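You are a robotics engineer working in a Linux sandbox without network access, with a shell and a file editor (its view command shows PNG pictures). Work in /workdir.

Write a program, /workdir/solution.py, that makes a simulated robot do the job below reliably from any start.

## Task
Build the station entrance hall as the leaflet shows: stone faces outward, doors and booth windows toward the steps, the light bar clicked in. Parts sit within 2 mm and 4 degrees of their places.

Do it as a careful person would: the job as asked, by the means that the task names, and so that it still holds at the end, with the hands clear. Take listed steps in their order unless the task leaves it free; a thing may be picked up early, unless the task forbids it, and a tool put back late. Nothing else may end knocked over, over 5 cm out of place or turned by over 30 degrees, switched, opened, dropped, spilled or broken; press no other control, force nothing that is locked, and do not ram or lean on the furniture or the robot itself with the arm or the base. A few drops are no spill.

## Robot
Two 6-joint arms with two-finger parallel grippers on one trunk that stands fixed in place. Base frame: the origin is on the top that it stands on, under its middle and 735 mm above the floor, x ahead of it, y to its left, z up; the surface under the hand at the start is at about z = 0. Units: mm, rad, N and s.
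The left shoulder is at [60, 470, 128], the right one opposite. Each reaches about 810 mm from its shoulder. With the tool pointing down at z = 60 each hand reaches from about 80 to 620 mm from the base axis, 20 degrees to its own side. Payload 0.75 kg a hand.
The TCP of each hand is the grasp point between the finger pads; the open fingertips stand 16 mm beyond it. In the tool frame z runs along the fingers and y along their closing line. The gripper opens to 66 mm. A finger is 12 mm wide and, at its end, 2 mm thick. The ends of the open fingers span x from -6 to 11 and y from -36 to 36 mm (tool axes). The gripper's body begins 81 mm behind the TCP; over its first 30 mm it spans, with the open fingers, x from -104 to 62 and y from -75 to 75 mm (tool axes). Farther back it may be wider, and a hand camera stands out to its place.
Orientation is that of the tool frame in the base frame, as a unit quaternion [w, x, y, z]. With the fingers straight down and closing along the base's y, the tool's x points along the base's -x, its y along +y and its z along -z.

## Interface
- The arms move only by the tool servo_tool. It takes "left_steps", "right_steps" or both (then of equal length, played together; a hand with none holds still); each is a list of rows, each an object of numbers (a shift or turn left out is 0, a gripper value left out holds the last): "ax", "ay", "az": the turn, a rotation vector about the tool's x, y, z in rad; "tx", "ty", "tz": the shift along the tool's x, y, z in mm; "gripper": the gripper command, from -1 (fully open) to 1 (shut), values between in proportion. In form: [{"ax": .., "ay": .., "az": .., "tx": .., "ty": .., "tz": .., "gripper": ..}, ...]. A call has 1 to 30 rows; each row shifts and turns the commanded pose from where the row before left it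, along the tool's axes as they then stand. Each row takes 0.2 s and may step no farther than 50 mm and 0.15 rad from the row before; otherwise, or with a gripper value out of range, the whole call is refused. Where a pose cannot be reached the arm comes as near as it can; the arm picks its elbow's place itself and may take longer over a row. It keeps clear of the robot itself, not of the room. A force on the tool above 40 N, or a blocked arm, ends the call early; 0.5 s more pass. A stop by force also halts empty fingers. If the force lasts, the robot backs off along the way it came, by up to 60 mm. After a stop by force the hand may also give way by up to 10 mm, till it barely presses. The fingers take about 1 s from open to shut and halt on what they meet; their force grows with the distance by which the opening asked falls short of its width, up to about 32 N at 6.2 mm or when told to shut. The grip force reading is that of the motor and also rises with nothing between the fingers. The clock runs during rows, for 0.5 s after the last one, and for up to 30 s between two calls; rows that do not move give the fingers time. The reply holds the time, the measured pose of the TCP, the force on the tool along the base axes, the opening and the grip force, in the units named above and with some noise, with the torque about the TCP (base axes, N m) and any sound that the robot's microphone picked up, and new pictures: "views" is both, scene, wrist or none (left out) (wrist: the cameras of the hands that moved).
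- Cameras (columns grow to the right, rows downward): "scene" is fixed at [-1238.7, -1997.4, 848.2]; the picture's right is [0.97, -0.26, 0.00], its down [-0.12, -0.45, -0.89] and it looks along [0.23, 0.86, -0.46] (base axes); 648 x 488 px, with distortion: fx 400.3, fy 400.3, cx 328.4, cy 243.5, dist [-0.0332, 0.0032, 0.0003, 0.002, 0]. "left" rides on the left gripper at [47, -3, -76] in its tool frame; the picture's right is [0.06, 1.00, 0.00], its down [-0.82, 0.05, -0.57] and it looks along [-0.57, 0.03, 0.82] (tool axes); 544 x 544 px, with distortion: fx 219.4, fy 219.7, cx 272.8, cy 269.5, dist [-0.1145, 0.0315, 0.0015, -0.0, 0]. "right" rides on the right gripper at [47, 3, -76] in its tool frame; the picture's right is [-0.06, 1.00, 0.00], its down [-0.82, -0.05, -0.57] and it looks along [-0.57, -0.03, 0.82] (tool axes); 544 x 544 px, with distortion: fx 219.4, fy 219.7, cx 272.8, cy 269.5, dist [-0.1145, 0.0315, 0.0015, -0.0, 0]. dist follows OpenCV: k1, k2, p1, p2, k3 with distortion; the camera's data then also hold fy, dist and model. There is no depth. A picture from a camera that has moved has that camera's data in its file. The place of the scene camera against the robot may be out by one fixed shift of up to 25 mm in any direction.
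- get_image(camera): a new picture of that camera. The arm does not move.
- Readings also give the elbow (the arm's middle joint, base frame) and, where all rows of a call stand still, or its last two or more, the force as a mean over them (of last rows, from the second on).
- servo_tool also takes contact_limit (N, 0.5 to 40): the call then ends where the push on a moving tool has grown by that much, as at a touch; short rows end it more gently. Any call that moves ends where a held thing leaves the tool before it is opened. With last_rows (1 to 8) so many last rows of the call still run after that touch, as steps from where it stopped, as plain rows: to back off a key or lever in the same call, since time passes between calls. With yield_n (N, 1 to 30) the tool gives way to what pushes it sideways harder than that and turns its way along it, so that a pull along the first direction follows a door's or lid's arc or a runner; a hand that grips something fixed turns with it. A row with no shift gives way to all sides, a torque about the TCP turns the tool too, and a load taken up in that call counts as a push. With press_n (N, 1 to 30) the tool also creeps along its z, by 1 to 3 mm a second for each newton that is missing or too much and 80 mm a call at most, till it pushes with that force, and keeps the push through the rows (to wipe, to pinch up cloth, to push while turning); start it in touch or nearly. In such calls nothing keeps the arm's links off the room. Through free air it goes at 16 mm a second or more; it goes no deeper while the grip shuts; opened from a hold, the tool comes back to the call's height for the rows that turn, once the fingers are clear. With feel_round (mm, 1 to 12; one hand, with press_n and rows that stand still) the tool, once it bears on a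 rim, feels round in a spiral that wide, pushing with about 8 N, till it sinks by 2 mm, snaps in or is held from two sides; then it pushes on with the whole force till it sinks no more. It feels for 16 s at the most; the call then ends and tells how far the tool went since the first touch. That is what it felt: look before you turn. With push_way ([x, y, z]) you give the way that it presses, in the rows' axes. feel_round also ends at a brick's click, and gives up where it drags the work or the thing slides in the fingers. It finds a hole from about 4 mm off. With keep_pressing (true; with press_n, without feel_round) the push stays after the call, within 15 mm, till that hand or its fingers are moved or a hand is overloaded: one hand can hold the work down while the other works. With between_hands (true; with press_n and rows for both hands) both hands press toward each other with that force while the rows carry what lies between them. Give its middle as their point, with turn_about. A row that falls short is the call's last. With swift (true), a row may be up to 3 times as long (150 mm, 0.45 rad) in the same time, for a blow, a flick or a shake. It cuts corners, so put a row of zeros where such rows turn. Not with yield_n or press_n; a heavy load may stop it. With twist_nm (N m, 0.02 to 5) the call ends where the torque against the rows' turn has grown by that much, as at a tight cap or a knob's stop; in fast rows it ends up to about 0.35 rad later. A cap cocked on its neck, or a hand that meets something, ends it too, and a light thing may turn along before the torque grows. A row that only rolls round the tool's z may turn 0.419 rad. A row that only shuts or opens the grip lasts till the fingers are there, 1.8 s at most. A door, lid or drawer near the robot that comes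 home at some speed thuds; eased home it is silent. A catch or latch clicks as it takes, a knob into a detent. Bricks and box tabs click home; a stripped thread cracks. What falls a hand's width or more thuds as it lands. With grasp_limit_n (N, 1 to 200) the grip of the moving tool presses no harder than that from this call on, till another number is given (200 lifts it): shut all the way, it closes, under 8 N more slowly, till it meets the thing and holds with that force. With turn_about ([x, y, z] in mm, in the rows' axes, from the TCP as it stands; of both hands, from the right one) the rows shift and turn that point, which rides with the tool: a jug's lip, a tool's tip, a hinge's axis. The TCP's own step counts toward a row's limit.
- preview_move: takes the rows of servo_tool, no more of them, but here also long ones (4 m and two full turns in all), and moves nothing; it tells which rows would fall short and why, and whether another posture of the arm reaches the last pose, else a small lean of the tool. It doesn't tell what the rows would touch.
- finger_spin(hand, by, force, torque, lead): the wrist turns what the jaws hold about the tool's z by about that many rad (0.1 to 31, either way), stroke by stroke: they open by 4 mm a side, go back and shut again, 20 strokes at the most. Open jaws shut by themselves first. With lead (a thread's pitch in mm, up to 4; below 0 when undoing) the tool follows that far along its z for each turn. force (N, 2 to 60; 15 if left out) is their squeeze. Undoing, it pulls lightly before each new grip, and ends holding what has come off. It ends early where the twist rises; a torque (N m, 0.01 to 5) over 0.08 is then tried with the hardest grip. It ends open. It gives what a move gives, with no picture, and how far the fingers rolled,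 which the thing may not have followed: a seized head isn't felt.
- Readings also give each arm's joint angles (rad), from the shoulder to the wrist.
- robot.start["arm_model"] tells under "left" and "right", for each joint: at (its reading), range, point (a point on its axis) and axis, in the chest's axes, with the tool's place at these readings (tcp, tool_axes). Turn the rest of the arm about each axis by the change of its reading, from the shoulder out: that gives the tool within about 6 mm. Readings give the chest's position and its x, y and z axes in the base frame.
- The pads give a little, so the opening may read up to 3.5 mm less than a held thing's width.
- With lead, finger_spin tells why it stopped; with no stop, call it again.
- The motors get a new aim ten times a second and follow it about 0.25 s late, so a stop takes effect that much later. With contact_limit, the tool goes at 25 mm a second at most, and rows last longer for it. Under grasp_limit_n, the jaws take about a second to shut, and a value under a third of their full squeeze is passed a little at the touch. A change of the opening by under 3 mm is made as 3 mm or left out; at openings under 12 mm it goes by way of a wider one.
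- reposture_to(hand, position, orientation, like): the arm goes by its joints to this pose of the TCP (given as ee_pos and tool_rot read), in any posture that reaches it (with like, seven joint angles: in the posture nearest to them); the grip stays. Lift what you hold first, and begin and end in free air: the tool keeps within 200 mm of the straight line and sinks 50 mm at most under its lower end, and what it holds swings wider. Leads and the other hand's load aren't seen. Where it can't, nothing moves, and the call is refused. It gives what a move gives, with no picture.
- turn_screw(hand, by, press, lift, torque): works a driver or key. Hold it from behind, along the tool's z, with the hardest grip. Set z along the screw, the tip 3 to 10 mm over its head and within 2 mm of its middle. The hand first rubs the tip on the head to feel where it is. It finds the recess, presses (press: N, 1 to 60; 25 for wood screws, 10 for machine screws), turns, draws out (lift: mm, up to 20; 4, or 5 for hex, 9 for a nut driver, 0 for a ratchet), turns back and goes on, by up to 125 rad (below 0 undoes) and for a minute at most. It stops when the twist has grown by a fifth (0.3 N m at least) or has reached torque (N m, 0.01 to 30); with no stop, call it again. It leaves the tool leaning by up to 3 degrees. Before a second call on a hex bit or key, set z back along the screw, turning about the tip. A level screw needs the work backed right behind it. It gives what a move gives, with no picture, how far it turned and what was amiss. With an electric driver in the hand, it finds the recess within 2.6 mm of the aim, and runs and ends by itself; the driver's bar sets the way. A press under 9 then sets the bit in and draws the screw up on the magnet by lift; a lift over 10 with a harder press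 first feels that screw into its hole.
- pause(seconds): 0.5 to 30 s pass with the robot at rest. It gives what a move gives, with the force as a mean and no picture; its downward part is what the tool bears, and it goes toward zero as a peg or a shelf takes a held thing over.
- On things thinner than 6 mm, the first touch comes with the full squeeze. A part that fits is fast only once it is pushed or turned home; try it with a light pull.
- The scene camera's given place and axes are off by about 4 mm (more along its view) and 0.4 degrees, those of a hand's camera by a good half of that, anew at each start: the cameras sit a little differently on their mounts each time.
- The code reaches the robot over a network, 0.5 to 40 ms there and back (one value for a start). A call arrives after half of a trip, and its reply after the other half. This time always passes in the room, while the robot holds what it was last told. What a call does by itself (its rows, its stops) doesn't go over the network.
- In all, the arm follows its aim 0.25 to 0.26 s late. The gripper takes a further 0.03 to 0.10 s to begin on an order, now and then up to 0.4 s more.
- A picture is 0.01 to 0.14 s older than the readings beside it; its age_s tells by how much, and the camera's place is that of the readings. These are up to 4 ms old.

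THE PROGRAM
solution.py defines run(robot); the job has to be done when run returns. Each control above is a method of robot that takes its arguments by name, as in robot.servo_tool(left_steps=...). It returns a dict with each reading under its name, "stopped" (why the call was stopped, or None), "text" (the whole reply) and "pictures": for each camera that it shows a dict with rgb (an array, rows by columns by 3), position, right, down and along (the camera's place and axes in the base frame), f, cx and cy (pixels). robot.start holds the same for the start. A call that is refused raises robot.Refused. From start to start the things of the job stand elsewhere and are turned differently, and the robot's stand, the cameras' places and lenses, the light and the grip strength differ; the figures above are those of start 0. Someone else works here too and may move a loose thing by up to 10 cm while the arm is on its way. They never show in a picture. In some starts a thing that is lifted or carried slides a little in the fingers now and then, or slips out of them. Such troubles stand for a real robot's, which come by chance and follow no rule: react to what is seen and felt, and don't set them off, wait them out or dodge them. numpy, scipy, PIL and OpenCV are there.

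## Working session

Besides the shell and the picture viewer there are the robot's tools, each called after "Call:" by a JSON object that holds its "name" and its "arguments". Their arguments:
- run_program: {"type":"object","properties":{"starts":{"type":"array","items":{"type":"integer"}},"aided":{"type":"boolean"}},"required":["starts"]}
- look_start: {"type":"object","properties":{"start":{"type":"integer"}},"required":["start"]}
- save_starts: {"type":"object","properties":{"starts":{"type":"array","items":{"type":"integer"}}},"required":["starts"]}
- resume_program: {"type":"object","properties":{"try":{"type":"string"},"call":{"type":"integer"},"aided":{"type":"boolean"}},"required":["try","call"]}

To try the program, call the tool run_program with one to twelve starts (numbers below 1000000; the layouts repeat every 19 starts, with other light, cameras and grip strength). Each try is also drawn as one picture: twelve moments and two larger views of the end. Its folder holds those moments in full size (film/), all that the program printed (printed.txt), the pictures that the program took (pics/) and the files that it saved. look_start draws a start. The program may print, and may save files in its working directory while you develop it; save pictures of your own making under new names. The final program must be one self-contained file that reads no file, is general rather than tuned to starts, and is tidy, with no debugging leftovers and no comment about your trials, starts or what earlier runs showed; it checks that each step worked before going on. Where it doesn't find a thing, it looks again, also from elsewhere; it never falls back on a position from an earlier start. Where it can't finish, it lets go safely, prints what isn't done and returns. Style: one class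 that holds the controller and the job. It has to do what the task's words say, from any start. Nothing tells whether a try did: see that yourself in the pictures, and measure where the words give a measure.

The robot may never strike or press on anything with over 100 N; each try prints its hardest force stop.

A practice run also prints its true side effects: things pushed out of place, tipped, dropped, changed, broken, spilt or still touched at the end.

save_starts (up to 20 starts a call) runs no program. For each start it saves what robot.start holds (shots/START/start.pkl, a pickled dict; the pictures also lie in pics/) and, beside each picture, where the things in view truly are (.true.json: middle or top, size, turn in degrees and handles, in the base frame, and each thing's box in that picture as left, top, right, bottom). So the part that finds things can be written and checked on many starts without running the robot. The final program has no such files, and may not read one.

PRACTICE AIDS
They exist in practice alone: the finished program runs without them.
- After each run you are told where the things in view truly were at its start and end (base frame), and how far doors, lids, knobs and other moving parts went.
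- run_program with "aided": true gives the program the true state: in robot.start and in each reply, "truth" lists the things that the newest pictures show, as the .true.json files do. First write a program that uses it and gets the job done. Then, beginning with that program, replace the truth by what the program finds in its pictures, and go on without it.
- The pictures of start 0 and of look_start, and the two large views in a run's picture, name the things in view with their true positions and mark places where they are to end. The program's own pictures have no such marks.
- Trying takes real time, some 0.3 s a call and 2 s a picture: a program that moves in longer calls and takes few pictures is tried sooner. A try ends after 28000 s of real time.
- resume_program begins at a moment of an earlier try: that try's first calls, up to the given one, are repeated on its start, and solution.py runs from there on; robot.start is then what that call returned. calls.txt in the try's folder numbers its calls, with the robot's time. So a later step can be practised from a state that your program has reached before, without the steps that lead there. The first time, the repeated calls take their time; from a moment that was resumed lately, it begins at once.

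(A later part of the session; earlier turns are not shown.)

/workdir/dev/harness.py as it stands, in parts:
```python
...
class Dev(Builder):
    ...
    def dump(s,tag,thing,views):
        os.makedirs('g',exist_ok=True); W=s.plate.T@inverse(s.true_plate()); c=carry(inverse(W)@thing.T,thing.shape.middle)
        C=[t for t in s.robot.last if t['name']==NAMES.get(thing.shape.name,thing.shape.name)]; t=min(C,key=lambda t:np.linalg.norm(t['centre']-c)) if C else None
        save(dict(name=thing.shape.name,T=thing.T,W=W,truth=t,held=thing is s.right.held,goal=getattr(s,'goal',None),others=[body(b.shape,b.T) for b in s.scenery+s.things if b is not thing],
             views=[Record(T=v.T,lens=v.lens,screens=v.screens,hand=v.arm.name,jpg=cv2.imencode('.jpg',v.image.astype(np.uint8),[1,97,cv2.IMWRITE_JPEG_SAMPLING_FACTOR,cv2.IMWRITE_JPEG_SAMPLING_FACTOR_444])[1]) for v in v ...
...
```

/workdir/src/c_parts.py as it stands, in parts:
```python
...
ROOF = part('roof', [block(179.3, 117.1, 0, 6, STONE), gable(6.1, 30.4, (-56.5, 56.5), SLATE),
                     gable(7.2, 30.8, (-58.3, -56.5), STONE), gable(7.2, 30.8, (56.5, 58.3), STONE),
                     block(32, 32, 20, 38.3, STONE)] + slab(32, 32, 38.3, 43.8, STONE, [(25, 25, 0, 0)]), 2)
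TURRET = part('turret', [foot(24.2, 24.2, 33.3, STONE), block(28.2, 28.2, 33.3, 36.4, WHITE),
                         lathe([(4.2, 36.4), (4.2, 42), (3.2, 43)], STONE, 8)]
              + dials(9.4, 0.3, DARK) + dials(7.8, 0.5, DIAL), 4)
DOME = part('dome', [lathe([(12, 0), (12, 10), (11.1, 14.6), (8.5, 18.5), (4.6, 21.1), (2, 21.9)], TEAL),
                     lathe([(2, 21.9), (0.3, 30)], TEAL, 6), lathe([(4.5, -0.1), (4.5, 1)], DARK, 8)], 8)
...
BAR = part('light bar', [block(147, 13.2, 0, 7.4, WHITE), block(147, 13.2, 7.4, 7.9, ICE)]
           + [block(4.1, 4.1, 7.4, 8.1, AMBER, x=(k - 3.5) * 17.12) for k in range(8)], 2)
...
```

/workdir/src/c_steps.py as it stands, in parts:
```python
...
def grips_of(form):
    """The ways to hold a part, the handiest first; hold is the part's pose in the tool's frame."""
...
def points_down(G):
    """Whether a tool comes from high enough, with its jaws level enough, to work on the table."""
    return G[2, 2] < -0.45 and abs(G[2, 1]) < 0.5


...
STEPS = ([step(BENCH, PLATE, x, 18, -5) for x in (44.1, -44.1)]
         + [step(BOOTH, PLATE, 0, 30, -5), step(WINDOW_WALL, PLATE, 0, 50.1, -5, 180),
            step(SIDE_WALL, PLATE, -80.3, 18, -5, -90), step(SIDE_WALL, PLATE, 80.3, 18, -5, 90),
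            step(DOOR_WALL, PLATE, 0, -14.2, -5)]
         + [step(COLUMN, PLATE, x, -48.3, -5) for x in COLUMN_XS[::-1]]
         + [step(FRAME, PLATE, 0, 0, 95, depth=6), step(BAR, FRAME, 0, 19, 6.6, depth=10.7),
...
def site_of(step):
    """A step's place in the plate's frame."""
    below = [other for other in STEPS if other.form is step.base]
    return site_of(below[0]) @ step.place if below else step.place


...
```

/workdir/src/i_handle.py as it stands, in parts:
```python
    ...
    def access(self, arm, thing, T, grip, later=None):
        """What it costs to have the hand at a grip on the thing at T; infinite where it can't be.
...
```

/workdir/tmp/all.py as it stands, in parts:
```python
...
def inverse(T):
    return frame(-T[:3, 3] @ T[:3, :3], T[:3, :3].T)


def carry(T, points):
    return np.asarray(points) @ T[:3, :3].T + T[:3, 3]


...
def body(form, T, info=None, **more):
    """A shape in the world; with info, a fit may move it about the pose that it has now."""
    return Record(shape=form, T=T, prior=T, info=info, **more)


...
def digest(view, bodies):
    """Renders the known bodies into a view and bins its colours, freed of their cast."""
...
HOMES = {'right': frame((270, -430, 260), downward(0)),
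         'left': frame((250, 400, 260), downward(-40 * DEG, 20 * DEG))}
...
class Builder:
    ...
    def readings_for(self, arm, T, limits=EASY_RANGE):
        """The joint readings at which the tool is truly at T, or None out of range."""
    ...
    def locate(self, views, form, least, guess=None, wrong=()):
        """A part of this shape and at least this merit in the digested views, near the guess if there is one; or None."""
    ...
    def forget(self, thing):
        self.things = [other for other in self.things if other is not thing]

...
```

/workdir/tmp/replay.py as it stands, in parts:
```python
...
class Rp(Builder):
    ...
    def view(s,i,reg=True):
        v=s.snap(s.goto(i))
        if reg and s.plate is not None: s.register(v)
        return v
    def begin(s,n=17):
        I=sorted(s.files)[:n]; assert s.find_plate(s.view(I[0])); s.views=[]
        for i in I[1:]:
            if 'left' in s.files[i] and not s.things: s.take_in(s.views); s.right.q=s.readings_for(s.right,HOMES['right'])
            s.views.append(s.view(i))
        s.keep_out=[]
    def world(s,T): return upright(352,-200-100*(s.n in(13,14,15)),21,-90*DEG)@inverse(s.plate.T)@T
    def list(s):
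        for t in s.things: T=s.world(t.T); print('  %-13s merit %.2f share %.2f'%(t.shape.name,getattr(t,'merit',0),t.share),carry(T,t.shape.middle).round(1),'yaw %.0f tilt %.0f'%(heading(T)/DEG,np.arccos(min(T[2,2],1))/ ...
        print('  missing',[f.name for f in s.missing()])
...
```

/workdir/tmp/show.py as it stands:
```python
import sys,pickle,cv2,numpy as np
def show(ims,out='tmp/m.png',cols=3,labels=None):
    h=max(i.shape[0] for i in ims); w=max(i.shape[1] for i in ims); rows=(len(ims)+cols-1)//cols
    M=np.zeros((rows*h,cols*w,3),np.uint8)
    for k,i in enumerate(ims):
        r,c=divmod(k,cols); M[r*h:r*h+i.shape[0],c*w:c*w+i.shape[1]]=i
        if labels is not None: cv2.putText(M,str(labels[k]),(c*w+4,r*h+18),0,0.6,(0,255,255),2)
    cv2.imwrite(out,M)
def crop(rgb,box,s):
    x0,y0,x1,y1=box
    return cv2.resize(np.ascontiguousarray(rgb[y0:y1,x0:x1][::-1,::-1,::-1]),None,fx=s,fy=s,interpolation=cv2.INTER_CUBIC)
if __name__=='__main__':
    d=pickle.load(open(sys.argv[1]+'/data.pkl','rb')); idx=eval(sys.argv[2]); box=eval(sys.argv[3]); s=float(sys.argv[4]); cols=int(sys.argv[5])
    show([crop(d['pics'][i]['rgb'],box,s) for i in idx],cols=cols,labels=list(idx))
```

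```bash
cd /workdir && cat runs/044_start104/printed.txt; ls runs/044_start104/pics | tail -40; cat tmp/plan.py; cat tmp/r.sh; cat tmp/gv.py; cat tmp/ids.py
```

```text
Setback: no grip was found for the light bar.
Setback: no grip was found for the light bar.
Setback: no grip was found for the light bar.
Setback: no grip was found for the light bar.
Setback: no grip was found for the light bar.
Setback: no grip was found for the light bar.
Setback: no grip was found for the light bar.
Setback: no grip was found for the light bar.
Setback: no grip was found for the light bar.
Setback: no grip was found for the light bar.
Setback: no grip was found for the light bar.
Setback: no grip was found for the light bar.
Not done: the light bar is not in its place.
Not done: the roof is not in its place.
Not done: the turret is not in its place.
Not done: the dome is not in its place.
818_right.json
818_right.png
821_right.json
821_right.png
826_right.json
826_right.png
829_right.json
829_right.png
834_right.json
834_right.png
837_right.json
837_right.png
844_right.json
844_right.png
847_right.json
847_right.png
852_right.json
852_right.png
855_right.json
855_right.png
860_right.json
860_right.png
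863_right.json
863_right.png
868_right.json
868_right.png
871_right.json
871_right.png
877_right.json
877_right.png
880_right.json
880_right.png
886_right.json
886_right.png
889_right.json
889_right.png
894_right.json
894_right.png
897_right.json
897_right.png
"""offline planning of whole jobs"""
from gv import *
class P(Builder):
    def __init__(s,n):
        s.start=pickle.load(open(f'shots/{n}/start.pkl','rb')); Builder.__init__(s,s); T=upright(352,-200-100*(n in(13,14,15)),21,-90*DEG)
        s.plate=body(PLATE,T,place=T); s.scenery+=[body(f,T) for f in BOARD]+[s.plate]
        s.things=[body(FORMS[k],T,done=False,racked=False,doubted=False) for k,T in pickle.load(open('tmp/lay/%d.pkl'%n,'rb'))]
        for a in s.arms: s.park(a)
        s.keep_out=[]
    def park(s,arm): arm.q=s.readings_for(arm,HOMES[arm.name])
    def recover(s): pass
    def loose(s,form):
        C=[t for t in s.things if t.shape is form and not t.done]
        if not C: raise Trouble('MISSING')
        return min(C,key=lambda t:nearness(t.T[:3,3],SHOULDER['right']))
    def bring(s,arm,T): pass
    def tool(s,arm,q=None): arm.hold=frame() if arm.hold is None else arm.hold; return Builder.tool(s,arm,q)
    def inspect(s,t): return t
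    Refused=KeyError
    def grasp(s,arm,thing,grip): s.cur=thing; s.o=' %s(%d %d %s)%s%.0f'%(thing.shape.name[:5],*thing.T[:2,3],up(thing.T),arm.name[0],grip.cost); s.c=grip.cost; return True
    def set_down(s,arm,T):
        if T[2,2]>.9: T=s.grounded(s.cur.shape,upright(*T[:3,3],heading(T) if abs(T[2,0])<.1 else np.arctan2(-T[0,1],T[1,1]))[None])[0]
        s.cur.T=T; s.deposits.append(T[:3,3]); s.out+=s.o+'>(%d %d %s)'%(*T[:2,3],up(T))
    def seat(s,step,base,place):
        s.cur.T=s.cur.place=place; s.cur.done=step
        if s.c>1.2: s.out+=s.o+'!'
def up(T): return '%s%s'%('-+'[int(T[2,np.abs(T[2,:3]).argmax()]>0)],'xyz'[np.abs(T[2,:3]).argmax()])
if __name__=='__main__':
  for n in map(int,sys.argv[1:]):
    b=P(n); b.out=''; t0=time.time(); b.set_up=lambda:None; b.straighten=lambda x:None; b.build()
    print(n,b.out,'%.0fs'%(time.time()-t0),flush=True)
#!/bin/bash
cd /workdir; f=$1; shift; python -c "
import sys; sys.path[:0]=['dev','tmp']; sys.argv=sys.argv[0:]; exec(open('tmp/$f.py').read())" "$@"
"""gv.py scale cols file[:view[:pad]]... -> raw crops around the part"""
import sys; sys.path[:0]=['dev','tmp']
from harness import *
from show import show
FORMS={s.form.name:s.form for s in STEPS}
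def loadg(f):
    g=restore(f)
    for v in g['views']: v.image=cv2.imdecode(v.jpg,1).astype(np.float32); v.info=None; v.prior=v.T
    return g
def cropof(v,T,form,s,pad=8,gain=1.25,box=None):
    u=project(v.lens,carry(inverse(v.T)@T,form.box if box is None else box)); x0,y0,x1,y1=np.clip(np.r_[u.min(0)-pad,u.max(0)+pad],0,544).astype(int)
    s=min(s,900/max(x1-x0,y1-y0))
    return cv2.resize(np.clip(v.image[y0:y1,x0:x1][::-1,::-1,::-1]*gain,0,255).astype(np.uint8),None,fx=s,fy=s,interpolation=cv2.INTER_CUBIC)
def strip(ims,out='tmp/m.png'):
    h=max(i.shape[0] for i in ims); cv2.imwrite(out,np.hstack([np.pad(i,((0,h-i.shape[0]),(0,4),(0,0))) for i in ims]))
if __name__=='__main__':
    ims=[]
    for a in sys.argv[2:]:
        f,k=a.split(':'); g=loadg(glob.glob('runs/%s*/g/%s*'%tuple(f.split('/')))[0]); ims.append(cropof(g['views'][int(k)],g['T'],FORMS[g['name']],float(sys.argv[1])))
    strip(ims)
"""ids.py RUN cols scale ids... (whole upper part of the pictures)"""
import sys,glob,cv2,numpy as np
run,cols,s=sys.argv[1],int(sys.argv[2]),float(sys.argv[3]); ims=[]
for i in sys.argv[4:]:
    f=glob.glob('/workdir/runs/%s/pics/%03d_*.png'%(run,int(i)))[0]; im=cv2.imread(f)[40:340,122:422][::-1,::-1]; im=cv2.resize(im,None,fx=s,fy=s,interpolation=cv2.INTER_CUBIC)
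    cv2.putText(im,f.split('/')[-1][:-4],(2,14),0,.5,(0,255,255),1); ims.append(im)
ims+=[ims[0]*0]*(-len(ims)%cols)
cv2.imwrite('/workdir/tmp/m.png',np.vstack([np.hstack(ims[k:k+cols]) for k in range(0,len(ims),cols)]))
```

```bash
cd /workdir && cat src/g_find.py src/c_parts.py
```

```text
    # ---- finding things

    def floor(self, points):
        """The height of the table, the mat or the plate under these points."""
        if self.plate is None:
            return np.full(points.shape[:-1], MAT_TOP)
        heights, local = np.zeros(points.shape[:-1]), carry(inverse(self.plate.T), points)[..., :2]
        for s, top in ((MAT_BOARD, MAT_TOP), (PLATE, PLATE_TOP)):
            heights[((local > s.low[:2]) & (local < s.high[:2])).all(-1)] = top
        return heights

    def grounded(self, form, poses):
        """These poses, raised or lowered till the shape touches the floor."""
        probes = form.probes[::len(form.probes) // 150 + 1]
        points = np.vstack([probes, form.corners]) @ poses[:, :3, :3].transpose(0, 2, 1) + poses[:, None, :3, 3]
        poses[:, 2, 3] -= (points[..., 2] - self.floor(points)).min(1)
        return poses

    def landed(self, form, T):
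        """Where a part comes to rest from T: on the floor, or on its seat if that is high and stands under it."""
        for step in STEPS:
            site = self.plate.T @ site_of(step)
            standing = any(thing.done and thing.shape is (COLUMN if form is FRAME else step.base) for thing in self.things)
            if step.form is form and standing and nearness(T[:3, 3], site[:3, 3]) < 20 and T[2, 3] > site[2, 3] - 10:
                return shifted(T, Z * (site[2, 3] + 3 - T[2, 3]))
        return self.grounded(form, T[None].copy())[0]

    def search(self, views, form, spots, rest, wrong):
        """The pose on the floor near these spots, and away from the wrong places, that best explains the views.

        The shape is tried lying as in the rotation rest and leaning from there; without rest, upright.
        """
        rng, size, n = self.random, form.high - form.low, 1200
        poses = spun(np.tile(frame() if rest is None else frame(R=rest), (n, 1, 1)), rng.uniform(0, 7, (n, 1)) * Z, form)
        inner = form.middle + 0.8 * (rng.choice(form.skin.points, n) - form.middle)
        poses[:, :3, 3] = rng.choice(spots, n) - (poses[:, :3, :3] @ inner[..., None])[..., 0]

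        def vary(parents, scale):
            m = len(parents)
            turns = rng.normal(size=(m, 3)) * scale * 12 / (size.max() * 0.4 + 25)
            turns[:, :2] *= 0.6 * (rng.random((m, 1)) < 0.4) * (rest is not None)
            turns[:, 2] += (rng.random(m) < 0.15) * rng.integers(1, 4, m) * np.pi / 2
            young = spun(parents, turns, form)
            young[:, :2, 3] += rng.normal(size=(m, 2)) * rng.random((m, 1)) * scale * (6 + size.max() / 10)
            return self.grounded(form, young)

        def rate(poses, thin):
            middles = poses[:, :3, :3] @ form.middle + poses[:, :3, 3]
            return evidence(views, form, poses, thin)[0] - 1e6 * (nearness(middles, wrong) < 20)

        return evolve(self.grounded(form, poses), rate, vary)

    def likely_spots(self, views, form, near, wrong):
        """Places on the floor, drawn by how well their colours speak for the shape."""
        spots = np.mgrid[-20:560:5.0, -700:300:5.0, 0:1].reshape(3, -1).T
        spots = spots[(nearness(spots, wrong) > 25) & (near is None or nearness(spots, near) < 20 + max(form.high))]
        if not len(spots):
            return spots
        spots[:, 2] = self.floor(spots)
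        hope = np.max([promise(views, form, spots + Z * h) for h in {7, max(0.6 * form.high[2], 7)}], 0) ** 3
        return self.random.choice(spots, 500, p=hope / hope.sum()) if hope.any() else spots[:0]

    def find_plate(self, view):
        """Looks for the base plate in a view, and sets up the work board around it."""
        wrong = []
        digest(view, self.scenery + [body(MAT_EVERYWHERE, frame())])
        for _ in range(4):
            spots = self.likely_spots([view], PLATE, None, wrong)
            if not len(spots):
                break
            T = self.search([view], PLATE, spots, None, wrong)
            self.plate = body(PLATE, T, place=T)
            self.scenery += [body(form, T) for form in BOARD] + [self.plate]
            if self.align(view) and np.linalg.norm(carry(view.prior @ inverse(view.T), T[:3, 3]) - T[:3, 3]) < 50:
                self.learn(view)
                return True
            view.T = view.prior
            self.plate, self.scenery = None, self.scenery[:len(ROOM)]
            wrong += list(carry(T, np.mgrid[-75:76:25, -50:51:25, 0:1].reshape(3, -1).T))
        return False

    def align(self, view):
        """Finds where a view was truly taken from, by what is known to be in it; False if it can't."""
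        spread = np.linalg.inv(view.info)
        doubt = np.sqrt(np.trace(spread[3:, 3:]) + np.trace(spread[:3, :3]) / 300 ** 2)
        known = [self.plate] + [thing for thing in self.things if thing.done or view.arm is self.left]
        if doubt > 1.2 * DEG:
            def vary(parents, scale):
                slips = self.random.multivariate_normal(np.zeros(6), spread, len(parents))
                return np.array([view.T @ inverse(nudge(view.T, x * scale * 0.4)) for x in slips]) @ parents

            blind = Record(**vars(view))
            digest(blind, self.scenery[:len(ROOM) + 1])
            blind.reach[blind.stuff != HIDDEN] = np.inf
            seeming = evolve(vary(np.tile(self.plate.T, (2500, 1, 1)), 2.5),
                             lambda poses, thin: evidence([blind], PLATE, poses, thin)[0], vary)
            view.T = self.plate.T @ inverse(seeming) @ view.T
            fit([view], [self.plate], self.scenery + self.things)
            fit([view], known, self.scenery + self.things)
        fit([view], known, self.scenery + self.things)
        return view.share > (0.7 if doubt > 1.2 * DEG else 0.6) and view.count > 25

    def register(self, view):
        """Learns from a view where it shows enough of what is known."""
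        if self.align(view):
            self.learn(view)
        else:
            view.T = view.prior

    def refine(self, views, thing, info):
        """Fits a loose thing's pose to views that are taken as true."""
        thing.prior, thing.info = thing.T, info
        fit([Record(**dict(vars(view), info=None)) for view in views], [thing], self.scenery + self.things)
        thing.info = None
        if thing.T[2, 2] > np.cos(3 * DEG):
            level = frame(thing.T[:3, 3], spin(Z * heading(thing.T)))
            thing.T = shifted(level, (thing.T[:3, :3] - level[:3, :3]) @ thing.shape.middle)

    def appraise(self, views, form, T):
        """A part fitted to digested views from this pose, with a merit from 0 to about 1."""
        thing, level = body(form, T, done=False, racked=False), T[2, 2] > 0.9999
        self.refine(views, thing, tightness((4, 4, 1), (0.05, 0.05, 6) if level else 6))
        front, doors = marks(views, thing)
        if front < -0.25 * level:
            thing.T = thing.T @ HALF_TURN
        thing.front = abs(front)
        (gain,), (area,) = evidence(views, form, thing.T[None])
        outlined = thing.share > 0.68 and thing.count > 60 and area > 1500 and gain > 0
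        coloured = gain > max((0.5 if form is BAR else 0.9) * area, 300)
        middle = carry(inverse(self.plate.T) @ thing.T, [form.middle])
        free = gap(LEAFLET, middle)[0] > 8 and abs(middle[0, 0]) < WORK_REACH
        plausible = free and (outlined or coloured) and (doors > 0) == (form is DOOR_WALL)
        afloat = max(abs(thing.T[2, 3] - self.landed(form, thing.T)[2, 3]) - 3, 0)
        thing.merit = plausible * (thing.share + 0.05 * (gain / (area + 1) - 2) + 0.07 * level - 0.03 * afloat)
        return thing

    def locate(self, views, form, least, guess=None, wrong=()):
        """A part of this shape and at least this merit in the digested views, near the guess if there is one; or None."""
        wrong, near = list(wrong), None if guess is None else carry(guess, form.middle)
        racks = [self.plate.T @ upright(x, y, MAT_TOP - PLATE_TOP) for w, _, x, y in RACKS
                 if abs(2 * form.high[0] - w) < 1 and form.high[2] > 90]
        tries = []
        for T in sorted(racks, key=lambda T: -evidence(views, form, T[None])[0][0])[:2] if guess is None else [guess]:
            tries.append(self.appraise(views, form, T))
            if tries[-1].merit > (0.45 if guess is None else 0.65) and max(form.high) > 50:
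                tries[-1].racked = guess is None
                return tries[-1]
        rests = [spin(v * np.pi / 2) for v in (0 * X, X, 2 * X, Y, -X, -Y)[:{1: 6, 2: 4}.get(form.turns, 3)]]
        for _ in range(3 if near is None and least < SURE else 1):
            spots = self.likely_spots(views, form, near, wrong)
            for rest in ([None] + rests) * bool(len(spots)):
                tries.append(self.appraise(views, form, self.search(views, form, spots, rest, wrong)))
                if tries[-1].merit > 0.8 and near is None:
                    break
            best = max(tries, key=lambda thing: thing.merit, default=None)
            if best is None or best.merit > least:
                return best
            wrong += [carry(thing.T, form.middle) for thing in tries]
        return None
# ------------------------------------------------------------ kit and hands
# A part's frame: origin in the middle of its foot, x along it, front toward -y.

MAT_TOP, PLATE_TOP, SOCKET_DEPTH, PLAY = 9.0, 21.0, 5.0, 0.4
COLUMN_XS = [(k - 2.5) * 32.12 for k in range(6)]
BAYS = np.array([-61.1, -32.1, 0, 32.1, 61.1])
SOCKETS = ([(174, 14, 0, 50.1), (174, 14, 0, -14.2), (30, 18, 0, 30)]
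           + [(12, 46, s * 80.3, 18) for s in (-1, 1)] + [(36, 14, s * 44.1, 18) for s in (-1, 1)]
           + [(16, 16, x, -48.3) for x in COLUMN_XS])


def prism(outline, ys, stuff):
    return np.array([(x, y, z) for y in ys for x, z in outline], float), stuff


def taper(sections, stuff):
    return np.array([(x, y, z) for z, xs, ys in sections for x in xs for y in ys], float), stuff


def foot(w, d, height, stuff):
    """A block whose lower edges are bevelled."""
    return taper([(z, (cut - w / 2, w / 2 - cut), (cut - d / 2, d / 2 - cut))
                  for z, cut in ((0, 1), (1, 0), (height, 0))], stuff)


def turned(solid, R):
    return solid[0] @ R.T, solid[1]


def gable(eave, ridge, ys, stuff):
    return prism(((-88.7, 5), (88.7, 5), (-88.7, eave), (88.7, eave), (0, ridge)), ys, stuff)


def dials(radius, proud, stuff):
    ring = [(radius * np.cos(a), 21.2 + radius * np.sin(a)) for a in np.arange(12) * np.pi / 6]
    dial = prism(ring, (-12 - proud, 12 + proud), stuff)
    return [dial, turned(dial, spin(Z * np.pi / 2))]


def part(name, solids, turns=1):
    """A shape that can be searched for. It looks the same in so many turns about its z."""
    s = shape(solids)
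    size = s.high - s.low
    s.name, s.turns = name, turns
    s.skin = skin(s, np.sqrt(size @ np.roll(size, 1) / 130))
    s.probes = probes_of(s, 6)
    return s


def wall(name, length, depth, doors=0):
    """A wall on a plinth, with two rows of windows and a cornice in front; the long ones end in piers."""
    solids = [foot(length, depth, 8.8, PAVING), block(length, 6, 8.8, 100, STONE),
              block(length, 1, 96, 100, STONE, y=-3)]
    for x in BAYS[np.abs(BAYS) < length / 2]:
        solids += [block(16.2, 6.2, 48.3, 84.1, GLASS, x),
                   block(16.2, 6.2, *((9.8, 36.9, RED) if abs(x) < doors else (17.4, 36.8, GLASS)), x)]
    for x in (-79.8, 79.8) * (length > 100):
        solids += [block(13.6, 13.3, 8.8, 96, STONE, x), block(14.4, 14.2, 96, 100, STONE, x)]
    s = part(name, solids)
    s.skin.stuffs[(s.skin.stuffs == STONE) & (s.skin.normals[:, 1] > 0.9)] = CREAM  # its inner face is plain
    ledge = (s.skin.stuffs == PAVING) & (s.skin.normals[:, 2] > 0.9)  # from above its top shows, not its plinth
    s.skin.points[ledge] = s.skin.points[ledge] * (1, 0.4, 0) + Z * 100
    s.skin.stuffs[ledge], s.skin.areas[ledge] = STONE, 0.4 * s.skin.areas[ledge]
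    return s


PLATE = part('base plate', slab(189, 127, -SOCKET_DEPTH, 0, PAVING,
                                [(w + 2 * PLAY, d + 2 * PLAY, x, y) for w, d, x, y in SOCKETS])
             + [block(189, 127, MAT_TOP - PLATE_TOP, -SOCKET_DEPTH, PIT)])
COLUMN = part('column', [foot(16, 16, 8.3, SAND), lathe([(7.3, 8.3), (7.3, 10.3)], SAND, 12),
                         lathe([(6.5, 10.3), (6.2, 50), (5.5, 93.3)], SAND),
                         lathe([(5.5, 93.3), (6.8, 96.8)], SAND, 8), block(14.5, 14.5, 96.8, 100, SAND),
                         lathe([(2.2, 100), (2.2, 103), (1, 106)], SAND, 8)], 4)
WINDOW_WALL = wall('window wall', 174, 14)
DOOR_WALL = wall('door wall', 174, 14, 40)
SIDE_WALL = wall('side wall', 46, 12)
FRAME = part('ceiling frame', slab(187, 125, 17.3, 22, WHITE, [(179.6, 117.3, 0, 0)])
             + slab(182, 119.8, 0, 17.3, WHITE, [(148.2, 50, 0, 19), (148.2, 16.2, 0, -30.1)])
             + [block(14, d, 2.4, top, WHITE, x, 19 + y) for x in (-67.2, 67.2)
                for d, top, y in ((15, 6.6, 0), (2.5, 11.3, -8.7), (2.5, 11.3, 8.7))])
ROOF = part('roof', [block(179.3, 117.1, 0, 6, STONE), gable(6.1, 30.4, (-56.5, 56.5), SLATE),
                     gable(7.2, 30.8, (-58.3, -56.5), STONE), gable(7.2, 30.8, (56.5, 58.3), STONE),
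                     block(32, 32, 20, 38.3, STONE)] + slab(32, 32, 38.3, 43.8, STONE, [(25, 25, 0, 0)]), 2)
TURRET = part('turret', [foot(24.2, 24.2, 33.3, STONE), block(28.2, 28.2, 33.3, 36.4, WHITE),
                         lathe([(4.2, 36.4), (4.2, 42), (3.2, 43)], STONE, 8)]
              + dials(9.4, 0.3, DARK) + dials(7.8, 0.5, DIAL), 4)
DOME = part('dome', [lathe([(12, 0), (12, 10), (11.1, 14.6), (8.5, 18.5), (4.6, 21.1), (2, 21.9)], TEAL),
                     lathe([(2, 21.9), (0.3, 30)], TEAL, 6), lathe([(4.5, -0.1), (4.5, 1)], DARK, 8)], 8)
BOOTH = part('booth', [block(30, 18, 0, 33.5, GREEN), block(32, 20, 33.5, 36, WHITE)]
             + [block(10.2, 1, 17, 30.9, SAND, x=s * 7.1, y=-8.7) for s in (-1, 1)])
BENCH = part('bench', [block(36, 14, 0, 5.6, STONE), block(34.4, 13.5, 5.6, 10.3, BROWN),
                       block(34.4, 2.9, 10.3, 17, BROWN)]
             + [block(1.3, 13.8, 5.6, 12.7, BROWN, x=k * 16.8) for k in (-1, 0, 1)], 2)
BAR = part('light bar', [block(147, 13.2, 0, 7.4, WHITE), block(147, 13.2, 7.4, 7.9, ICE)]
           + [block(4.1, 4.1, 7.4, 8.1, AMBER, x=(k - 3.5) * 17.12) for k in range(8)], 2)
BAR.skin.points[BAR.skin.stuffs == ICE, 1] *= 0.6  # its top is sampled between the copper tracks

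# The work board in the plate's frame: mat, steps and battens, racks, and the leaflet that leans behind.
RACKS = ([(174, 14, -235, y) for y in (53, -2)] + [(46, 12, x, -57) for x in (-285, -185)]
         + [(16, 16, -135 - 40 * k, -117) for k in range(6)])
MAT_BOARD = shape([block(760, 520, -PLATE_TOP, -13, PLY, y=98), block(752, 512, -13, -12, MAT, y=98)], 20)
LEAFLET = shape([taper([(-12, (-212, 212), (160, 310)), (252, (-212, 212), (306, 310))], ANY)], 20)
BOARD = [MAT_BOARD,
         shape([taper([(-12, (-72, 72), (-81, -63.5)), (-2, (-72, 72), (-66, -63.5))], PAVING)]
               + [block(114, 8, -12.5, -8, ORANGE, y=y) for y in (-86, 68)]
               + [block(8, 73, -12.5, -8, ORANGE, x, -9) for x in (-99, 99)], 20),
         shape([block(w + 10, d + 10, -12.5, -8, ORANGE, x, y) for w, d, x, y in RACKS], 20),
         LEAFLET]
ROOM = ([shape([box((-60, 900), (-1200, 1200), (-20, 0), TABLE)], 500),
         shape([lathe([(54, 0), (54, 40), (40, 90)], ANY), lathe([(32, 90), (32, 900)], ANY, 8)], 50)]
        + [shape([(lathe(rings, DARK, 8)[0] + (*SHOULDER[hand][:2], 0), DARK) for rings in (
            [(111, 0), (111, 20)], [(76, 20), (76, 75)], [(60, 75), (60, 170)])], 50, 2) for hand in HANDS])
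MAT_EVERYWHERE = shape([box((0, 900), (-1200, 1200), (0, 1), MAT)], 500)
UNSEEN = shape([box((40, 560), (-750, 900), (0, 125), ANY)], 500)

FINGERS = [shape([taper([(z, xs, np.multiply(ys, side)) for z, xs, ys in (
    (16.5, (-3.5, 8.5), (0, 2.5)), (-10, (-12, 16), (0, 11)), (-40, (-23, 26), (3, 28)),
    (-80, (-28, 30), (5, 31)))], HIDDEN)], 4) for side in (-1, 1)]
PALM = shape([box((-28, 28), (-75, 75), (-115, -72), HIDDEN),
              box((-112, -28), (-22, 22), (-138, -91), HIDDEN),
              box((28, 66), (-24, 24), (-115, -68), HIDDEN),
              box((-35, 35), (-35, 35), (-225, -115), HIDDEN)], 8)
LOWER_ARM = shape([box((-35, 35), (-35, 35), (-FOREARM - 30, 25), HIDDEN)], 15)
for limb, spacing in ((FINGERS[0], 5), (FINGERS[1], 5), (PALM, 11), (LOWER_ARM, 25)):
    limb.probes = probes_of(limb, spacing)


def hand_bodies(T, opening):
    return [body(PALM, T)] + [body(finger, T @ frame(Y * side * opening / 2))
                              for finger, side in zip(FINGERS, (-1, 1))]


def cloud(bodies):
    return np.vstack([carry(b.T, b.shape.probes) for b in bodies])
```

```bash
cd /workdir && python tmp/ids.py 044_start104 3 1.6 877 880 886 889 894 897
```

```text
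(no output)
```

View /workdir/tmp/m.png

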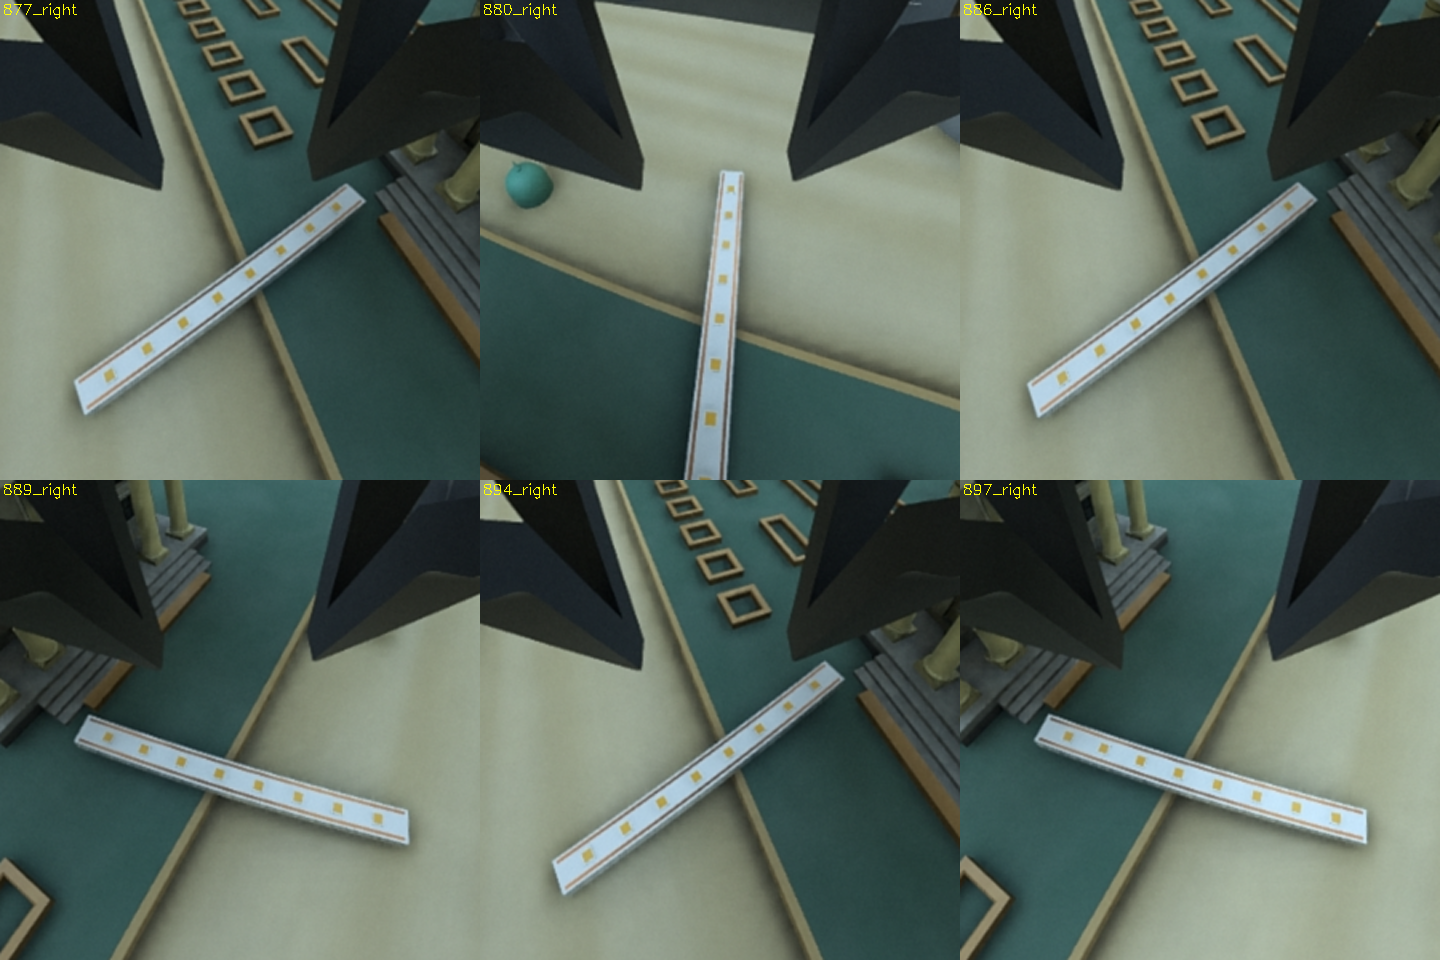

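```bash
cd /workdir && cat > tmp/t2.py <<'E'
from replay import *
b=Rp('044_start104'); b.begin(); b.list()
pickle.dump(None,open('/dev/null','wb'))
keep=[t for t in b.things if t.shape in (ROOF,TURRET,DOME,BAR)] if False else [t for t in b.things if any(t.shape is f for f in (ROOF,TURRET,DOME,BAR))]
b.things=keep+[body(s.form,b.plate.T@site_of(s),done=s,place=b.plate.T@site_of(s),base=b.plate,doubted=False,racked=False) for s in STEPS[:14]]
bar=[t for t in b.things if t.shape is BAR][0]
for ids in ((877,880),(886,889),(894,897)):
    views=[b.view(i) for i in ids]
    b.forget(bar)
    for v in views: digest(v,b.scenery+b.things)
    f=b.locate(views,BAR,0.3,bar.T); bar=f; b.things.append(f)
    W=b.world(f.T); print(ids,f.merit,f.share,carry(W,BAR.middle).round(1),W[:3,:3].round(3))
    for a in b.arms: a.q=b.readings_for(a,HOMES[a.name])
    for arm in b.arms:
        c=[(round(g.cost,1),g.point[0],round(b.access(arm,f,f.T,g),1)) for g in grips_of(BAR) if points_down(f.T@inverse(g.hold))]
        print(arm.name,len(c),[x for x in c if x[2]<99][:12])
E
time bash tmp/r.sh t2
```

```text
  roof          merit 0.98 share 0.87 [ 457.  -493.2   31.6] yaw -178 tilt 0
  window wall   merit 0.81 share 0.74 [404.3  35.3  59.5] yaw -90 tilt 0
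  door wall     merit 0.85 share 0.86 [349.5  35.6  59.2] yaw -90 tilt 0
  ceiling frame merit 1.03 share 0.86 [ 274.9 -435.2   20.8] yaw -90 tilt 0
  side wall     merit 0.89 share 0.79 [294.3 -14.3  59.4] yaw -90 tilt 0
  side wall     merit 0.77 share 0.00 [294.3  85.9  59.1] yaw -90 tilt 0
  light bar     merit 0.82 share 0.85 [ 183.1 -148.    14.1] yaw -167 tilt 12
  turret        merit 0.79 share 0.65 [467.7 -27.6  30.9] yaw -149 tilt 0
  booth         merit 0.77 share 0.00 [158.3  -9.8  15.5] yaw -153 tilt 87
  column        merit 0.81 share 0.84 [234.3 -24.2  62.6] yaw -90 tilt 0
  column        merit 0.84 share 0.63 [234.3  15.8  62.4] yaw -89 tilt 0
  column        merit 0.81 share 0.00 [234.3  56.   62.5] yaw -90 tilt 0
  column        merit 0.86 share 0.78 [234.3 -64.3  62.4] yaw -90 tilt 0
  column        merit 0.80 share 0.00 [234.3  96.2  62.3] yaw -89 tilt 0
  column        merit 0.74 share 0.00 [234.3 136.2  62.3] yaw -90 tilt 0
  bench         merit 0.72 share 0.00 [194.9  53.3  17.1] yaw -160 tilt 0
  bench         merit 0.82 share 0.76 [ 108.4 -238.8    8.1] yaw 28 tilt 0
  dome          merit 0.93 share 0.88 [ 157.4 -275.5   15. ] yaw -104 tilt 0
  missing []
(877, 880) 0.9501751741863097 0.8785374025064872 [ 182.3 -147.9   13.5] [[-0.97  0.23 -0.11]
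 [-0.23 -0.97 -0.03]
 [-0.11 -0.01  0.99]]
right 202 [(np.float64(0.0), np.int64(0), np.float64(0.9)), (np.float64(0.1), np.int64(0), np.float64(0.9)), (np.float64(0.1), np.int64(0), np.float64(0.9)), (np.float64(0.1), np.int64(0), np.float64(1.0)), (np.float64(0.4), np.int64(0), np.float64(1.8)), (np.float64(0.4), np.int64(0), np.float64(0.9)), (np.float64(0.4), np.int64(0), np.float64(0.9)), (np.float64(0.8), np.int64(0), np.float64(0.9)), (np.float64(0.8), np.int64(0), np.float64(0.9)), (np.float64(1.5), np.int64(0), np.float64(1.1)), (np.float64(1.5), np.int64(0), np.float64(0.9)), (np.float64(1.6), np.int64(0), np.float64(0.9))]
left 202 []
(886, 889) 0.9175277344594938 0.8602439396702688 [ 182.4 -148.    13.9] [[-0.97  0.23 -0.12]
 [-0.23 -0.97  0.01]
 [-0.11  0.04  0.99]]
right 202 [(np.float64(0.0), np.int64(0), np.float64(1.0)), (np.float64(0.1), np.int64(0), np.float64(1.0)), (np.float64(0.1), np.int64(0), np.float64(1.0)), (np.float64(0.1), np.int64(0), np.float64(1.1)), (np.float64(0.4), np.int64(0), np.float64(1.8)), (np.float64(0.4), np.int64(0), np.float64(1.0)), (np.float64(0.4), np.int64(0), np.float64(1.0)), (np.float64(0.8), np.int64(0), np.float64(1.0)), (np.float64(0.8), np.int64(0), np.float64(1.0)), (np.float64(1.5), np.int64(0), np.float64(1.2)), (np.float64(1.5), np.int64(0), np.float64(1.0)), (np.float64(1.6), np.int64(0), np.float64(1.0))]
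left 202 []
(894, 897) 0.9235337164995197 0.8662834686900536 [ 182.6 -148.3   14.3] [[-0.97  0.21 -0.15]
 [-0.23 -0.96  0.16]
 [-0.11  0.19  0.97]]
right 202 [(np.float64(0.0), np.int64(0), np.float64(1.4)), (np.float64(0.0), np.int64(0), np.float64(3.4)), (np.float64(0.1), np.int64(0), np.float64(1.4)), (np.float64(0.1), np.int64(0), np.float64(1.4)), (np.float64(0.1), np.int64(0), np.float64(1.4)), (np.float64(0.4), np.int64(0), np.float64(1.9)), (np.float64(0.4), np.int64(0), np.float64(1.4)), (np.float64(0.4), np.int64(0), np.float64(1.4)), (np.float64(0.8), np.int64(0), np.float64(1.5)), (np.float64(0.8), np.int64(0), np.float64(1.4)), (np.float64(1.5), np.int64(0), np.float64(1.8)), (np.float64(1.5), np.int64(0), np.float64(1.4))]
left 202 [(np.float64(0.0), np.int64(0), np.float64(2.3)), (np.float64(0.0), np.int64(0), np.float64(4.2)), (np.float64(0.1), np.int64(0), np.float64(2.2)), (np.float64(0.1), np.int64(0), np.float64(2.8)), (np.float64(0.1), np.int64(0), np.float64(2.6)), (np.float64(0.4), np.int64(0), np.float64(2.8)), (np.float64(1.5), np.int64(0), np.float64(2.3)), (np.float64(1.5), np.int64(0), np.float64(4.1)), (np.float64(1.6), np.int64(0), np.float64(2.2)), (np.float64(1.6), np.int64(0), np.float64(2.8)), (np.float64(1.6), np.int64(0), np.float64(2.6)), (np.float64(1.9), np.int64(0), np.float64(2.8))]
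real	0m52.912s
user	0m51.631s
sys	0m0.322s
```

```bash
cd /workdir && wc -l runs/044_start104/calls.txt; tail -40 runs/044_start104/calls.txt | cut -c1-220; cat src/e_control.py
```

```text
844 runs/044_start104/calls.txt
805 1239.9 s servo_tool
806 1239.9 s get_image
807 1240.4 s preview_move
808 1244.5 s servo_tool
809 1244.5 s get_image
810 1246.8 s preview_move
811 1251.8 s servo_tool
812 1255.1 s preview_move
813 1258.8 s servo_tool
814 1258.8 s get_image
815 1259.4 s preview_move
816 1263.5 s servo_tool
817 1263.5 s get_image
818 1266.2 s preview_move
819 1271.1 s servo_tool
820 1274.8 s preview_move
821 1278.5 s servo_tool
822 1278.5 s get_image
823 1279.1 s preview_move
824 1283.2 s servo_tool
825 1283.2 s get_image
826 1285.1 s preview_move
827 1291.7 s servo_tool
828 1294.0 s servo_tool
829 1297.6 s preview_move
830 1301.3 s servo_tool
831 1301.3 s get_image
832 1301.9 s preview_move
833 1306.0 s servo_tool
834 1306.0 s get_image
835 1308.5 s preview_move
836 1313.5 s servo_tool
837 1317.1 s preview_move
838 1320.6 s servo_tool
839 1320.6 s get_image
840 1321.2 s preview_move
841 1325.3 s servo_tool
842 1325.3 s get_image
843 1327.8 s preview_move
844 1332.7 s servo_tool
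# ---------------------------------------------------------------- controller

# Spreads of an arm's errors: joint zeros, sag per N m, the shoulder's pose, the camera's mount.
ARM_SPREADS = np.r_[[3 * DEG] * 6, [0.3 * DEG] * 6, 3, 3, 4, [0.4 * DEG] * 3, [2.5] * 3, [0.3 * DEG] * 3]
# The first sight of the plate fixes the world's frame, so both shoulders may be off together.
COMMON_ERROR = np.zeros((3, 48))
COMMON_ERROR[0, [12, 36]] = COMMON_ERROR[1, [13, 37]] = 40
COMMON_ERROR[2, [17, 41, 36]] = np.array([1, 1, -2 * SHOULDER['left'][1]]) * 5 * DEG
ERROR_PRIOR = np.diag(np.tile(ARM_SPREADS, 2) ** 2) + COMMON_ERROR.T @ COMMON_ERROR
JOINT_LEVERS = np.array([450, 450, 350, 200, 250, 100])
MARGINS = (18, 8)
FAIR, SURE = 0.46, 0.72  # the merits from which a find counts, and from which it is beyond doubt
WORK_REACH = 490.0  # parts are taken to lie no farther to the left or right of the plate
EASY = 3.0  # the cost below which a grip counts as easy
MOST_SLIDE = 12.0  # a part that has slid farther in the fingers is set down and taken anew
RESERVE = 6.0  # a way must stay allowed if the hand comes this much nearer to its shoulder
SAG = 15.0  # the room that is kept under a carried part, in case it slides
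SQUEEZES = {'turret': 13}  # in N, for parts with an edge that would dig into the pads
MODEL_NOISE = np.linalg.inv(tightness(0.25, 0.06))
STIFFNESS = np.array([43, 265, 227, 10, 37, 10]) * 1100.0  # of the joints, in N mm per rad
# How tightly a placed part keeps its pose; how a held one does, if it sits firm and if it has slid.
SOCKET_SLACK, STOREY_SLACK = tightness((0.35, 0.35, 0.2), (0.6, 0.6, 0.3)), tightness((1.5, 1.5, 0.4), (0.2, 0.2, 0.4))
FIRM, SLID = tightness((1, 0.35, 1), (0.5, 1.5, 0.35)), tightness((4, 0.5, 4), (0.8, 7, 0.5))
PECKS = [0 * X, 0 * X] + [spin(Z * k * 2.4) @ Y * (1 + 0.08 * k) for k in range(14)]
HOMES = {'right': frame((270, -430, 260), downward(0)),
         'left': frame((250, 400, 260), downward(-40 * DEG, 20 * DEG))}
# Where to look for the plate; bearing, slant and distance of the looks at it; spots and bearings of a survey.
PLATE_LOOKS = ((330, -250), (330, -420), (330, -80), (220, -250))
CALIBRATION_LOOKS = {'right': ((0, 10, 330), (60, 20, 290), (120, 0, 270), (170, -15, 270), (60, -20, 280),
                               (-30, 20, 280), (-80, 0, 260)),
                     'left': ((-65, 35, 390), (-45, 45, 370), (-85, 50, 360))}
SURVEYS = {'right': ((250, -480, 0), (440, -470, -30), (130, -280, 60), (120, -80, 60), (270, -30, 30), (430, -40, 60)),
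           'left': ((130, 110, -60), (280, 130, -90), (440, 130, -30), (380, 40, -90))}


class Trouble(Exception):
    """A step did not work."""


class Builder:
    """Drives the robot and builds the hall."""

    def __init__(self, robot):
        self.robot = robot
        self.random = np.random.default_rng(1)
        self.errors, self.doubt, self.fixes = np.zeros(48), ERROR_PRIOR, []
        self.arms = [Record(name=name, slot=slice(24 * i, 24 * i + 24), aim=None, held=None, hold=None, greens=[])
                     for i, name in enumerate(HANDS)]
        self.right, self.left = self.arms
        self.read(robot.start)
        for arm in self.arms:
            picture = robot.start['pictures'][arm.name]
            u, _, v = np.linalg.svd(np.c_[picture['right'], picture['down'], picture['along']])
            arm.mount = inverse(chain(arm.name, arm.q)[0]) @ frame(picture['position'], u @ v)
            arm.lens = np.r_[picture['f'], picture['fy'], picture['cx'], picture['cy'], picture['dist'][:4]]
        self.scenery, self.keep_out = [body(form, frame()) for form in ROOM], [body(UNSEEN, frame())]
        self.plate, self.things, self.views, self.mirages = None, [], [], {}
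        self.reserve, self.standard, self.deposits = RESERVE, FAIR, []

    # ---- readings and calibration

    def read(self, reply):
        """Takes in a reply; the joint angles are sharpened by the pose that comes with them."""
        self.reply = reply
        for arm in self.arms:
            q = np.delete(reply[arm.name + '_joint angles'], 2) * JOINT_SIGNS[arm.name]
            turn = Rotation.from_quat(np.roll(reply[arm.name + '_tool_rot'], -1)).as_matrix()
            T, points, axes = chain(arm.name, q)
            J = jacobian(points, axes, T[:3, 3])
            weighted = J.T @ tightness(0.08, 0.05)
            miss = offset(frame(reply[arm.name + '_ee_pos'], turn), T)
            arm.q = q + np.linalg.solve(weighted @ J + np.eye(6) / 0.0004 ** 2, weighted @ miss)
            arm.aim = arm.q if arm.aim is None else arm.aim
            arm.opening = reply[arm.name + '_grip_width']
            arm.force = np.array(reply[arm.name + '_contact_force'])
            if arm.held is not None:
                arm.held.T = self.tool(arm) @ arm.hold

    def shoulder_error(self, arm):
        return nudge(frame(SHOULDER[arm.name]), self.errors[arm.slot][12:18]) @ frame(-SHOULDER[arm.name])

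    def joint_error(self, arm, q):
        return self.errors[arm.slot][:6] + self.errors[arm.slot][6:12] * gravity_torques(arm.name, q)

    def tool(self, arm, q=None):
        """Where the tool truly is at these joint readings."""
        q = arm.q if q is None else q
        return self.shoulder_error(arm) @ chain(arm.name, q + self.joint_error(arm, q))[0]

    def eye(self, arm):
        """The camera's pose in the tool's frame."""
        return nudge(arm.mount, self.errors[arm.slot][18:])

    def readings_for(self, arm, T, limits=EASY_RANGE):
        """The joint readings at which the tool is truly at T, or None out of range."""
        q = joints_of(arm.name, inverse(self.shoulder_error(arm)) @ T)
        if q is None:
            return None
        q = q - self.joint_error(arm, q - self.joint_error(arm, q))
        q[5] = (q[5] + np.pi) % (2 * np.pi) - np.pi
        return q if ((q > limits[0]) & (q < limits[1])).all() else None

    def camera(self, arm, q):
        """The camera's pose at these readings and how it depends on the arm's errors."""
        B = self.shoulder_error(arm)
        T, points, axes = chain(arm.name, q + self.joint_error(arm, q))
        T = B @ T
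        C = T @ self.eye(arm)
        J = jacobian(carry(B, points), axes @ B[:3, :3].T, C[:3, 3])
        rates = np.zeros((6, len(self.errors)))
        rates[:, arm.slot] = np.hstack([J, J * gravity_torques(arm.name, q), lever(SHOULDER[arm.name], C),
                                        np.kron(np.eye(2), T[:3, :3])])
        return C, rates

    def learn(self, view):
        """Refits the arms' errors, given one more view whose true pose has been found."""
        seen = np.linalg.inv(view.spread) - view.info
        place = nudge(view.T, np.linalg.solve(seen + 1e-4 * np.eye(6), view.info @ offset(view.T, view.prior)))
        self.fixes.append((view.arm, view.q, place, np.linalg.solve(np.eye(6) + seen @ MODEL_NOISE, seen)))
        early = sum(arm is view.arm for arm, *_ in self.fixes) < 6
        for _ in range(3 if early else 1):
            H = np.linalg.inv(ERROR_PRIOR)
            pull = -H @ self.errors
            for arm, q, T, info in self.fixes:
                C, J = self.camera(arm, q)
                miss = offset(T, C)
                weighted = J.T @ info / (1 if early else 1 + miss @ info @ miss / 60)
                H, pull = H + weighted @ J, pull + weighted @ miss
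            self.doubt = np.linalg.inv(H)
            self.errors = self.errors + self.doubt @ pull
        for fixture in self.scenery[1:len(ROOM)]:
            fixture.T = self.shoulder_error(self.right)

    def blank(self, arm, q):
        """The view that an arm's camera has at these readings, still without a picture."""
        C, J = self.camera(arm, q)
        screens = [b for each in self.arms for b in self.limbs(each, q if each is arm else each.q, each.opening)]
        return Record(arm=arm, q=q, lens=arm.lens, T=C, prior=C, screens=screens,
                      info=np.linalg.inv(J @ self.doubt @ J.T + 4 * MODEL_NOISE))

    def snap(self, arm):
        """A view with its picture. Each camera's gains are set by the mat, which fills much of its first ones."""
        view = self.blank(arm, arm.q)
        rgb = self.robot.get_image(camera=arm.name)['pictures'][arm.name]['rgb']
        arm.greens = (arm.greens + [greenest(rgb)])[:5]
        lack = np.log(1.05 * COLOURS[MAT] / np.maximum(np.median(arm.greens, 0), 1))
        view.image = np.minimum(rgb * np.exp(lack - np.clip(lack, -0.08, 0.08)) + 0.5, 255).astype(np.uint8)
        return view

    # ---- motion

    def rows(self, arm, poses, stretch=1):
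        """The steps of the tool that lead its command through these poses."""
        rows, T = [], chain(arm.name, arm.aim)[0]
        for pose in poses:
            way = offset(pose, T)
            n = int(max(np.linalg.norm(way[:3]) / 48, np.linalg.norm(way[3:]) / 0.145) / stretch) + 1
            for _ in range(n):
                row = np.r_[way[:3] @ T[:3, :3], way[3:] @ T[:3, :3]] / n
                rows.append(dict(zip(('tx', 'ty', 'tz', 'ax', 'ay', 'az'), row.tolist())))
                T = nudge(T, way / n)
        return rows

    def send(self, arm, aims, rest=0, **options):
        """Plays joint aims as rows; returns why the robot stopped early, if it did."""
        rows = self.rows(arm, [chain(arm.name, aim)[0] for aim in aims])
        rows += [{'tz': 0.0}] * rest
        for i in range(0, len(rows), 30):
            self.read(self.robot.servo_tool(**{arm.name + '_steps': rows[i:i + 30]}, **options))
            if 'out of reach' in self.reply['text']:
                arm.aim = arm.q + FRICTION_MIDDLE
                raise Trouble('the arm fell short')
            if self.reply['stopped']:
                break
        arm.aim = aims[-1] if len(aims) else arm.aim
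        return self.reply['stopped']

    def follow(self, arm, path, rest=0, touching=False, **options):
        """Leads the joints along a path of readings, each ahead by the lag that friction causes."""
        aims, at, aim, lead = [], arm.q, arm.aim, arm.aim - arm.q
        for q in path:
            moves = np.abs(q - at) > 0.05 * DEG
            lead = np.where(moves, FRICTION_MIDDLE + np.sign(q - at) * FRICTION_BAND, lead)
            aim, at = np.where(moves, q + lead, aim), np.where(moves, q, at)
            aims.append(aim)
        stopped = self.send(arm, aims, rest, **options)
        if stopped:
            arm.aim = arm.q + FRICTION_MIDDLE
        elif not touching:
            lag = arm.aim - arm.q
            lag = np.where(moves, lag + 0.6 * (lead - lag), lag)
            arm.aim = arm.q + np.clip(lag, FRICTION_MIDDLE - 1.3 * FRICTION_BAND,
                                      FRICTION_MIDDLE + 1.3 * FRICTION_BAND)
        return stopped

    def straight(self, arm, start, goal, step=30):
        """The readings along a straight way of the tool, or None where they leave the range."""
        way = offset(goal, start)
        n = int(max(np.linalg.norm(way[:3]) / step, np.linalg.norm(way[3:]) / (step * 0.004))) + 1
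        path = [self.readings_for(arm, nudge(start, way * (i + 1) / n), FULL_RANGE) for i in range(n)]
        return None if any(q is None for q in path) else path

    def glide(self, arm, goal, step=30, **options):
        path = self.straight(arm, self.tool(arm), goal, step)
        if path is None:
            raise Trouble('a pose is out of reach')
        return self.follow(arm, path, **options)

    def grip(self, arm, opening, **options):
        order = float(np.clip(1 - opening / 33, -1, 1))
        self.read(self.robot.servo_tool(**{arm.name + '_steps': [{'gripper': order}]}, **options))
```

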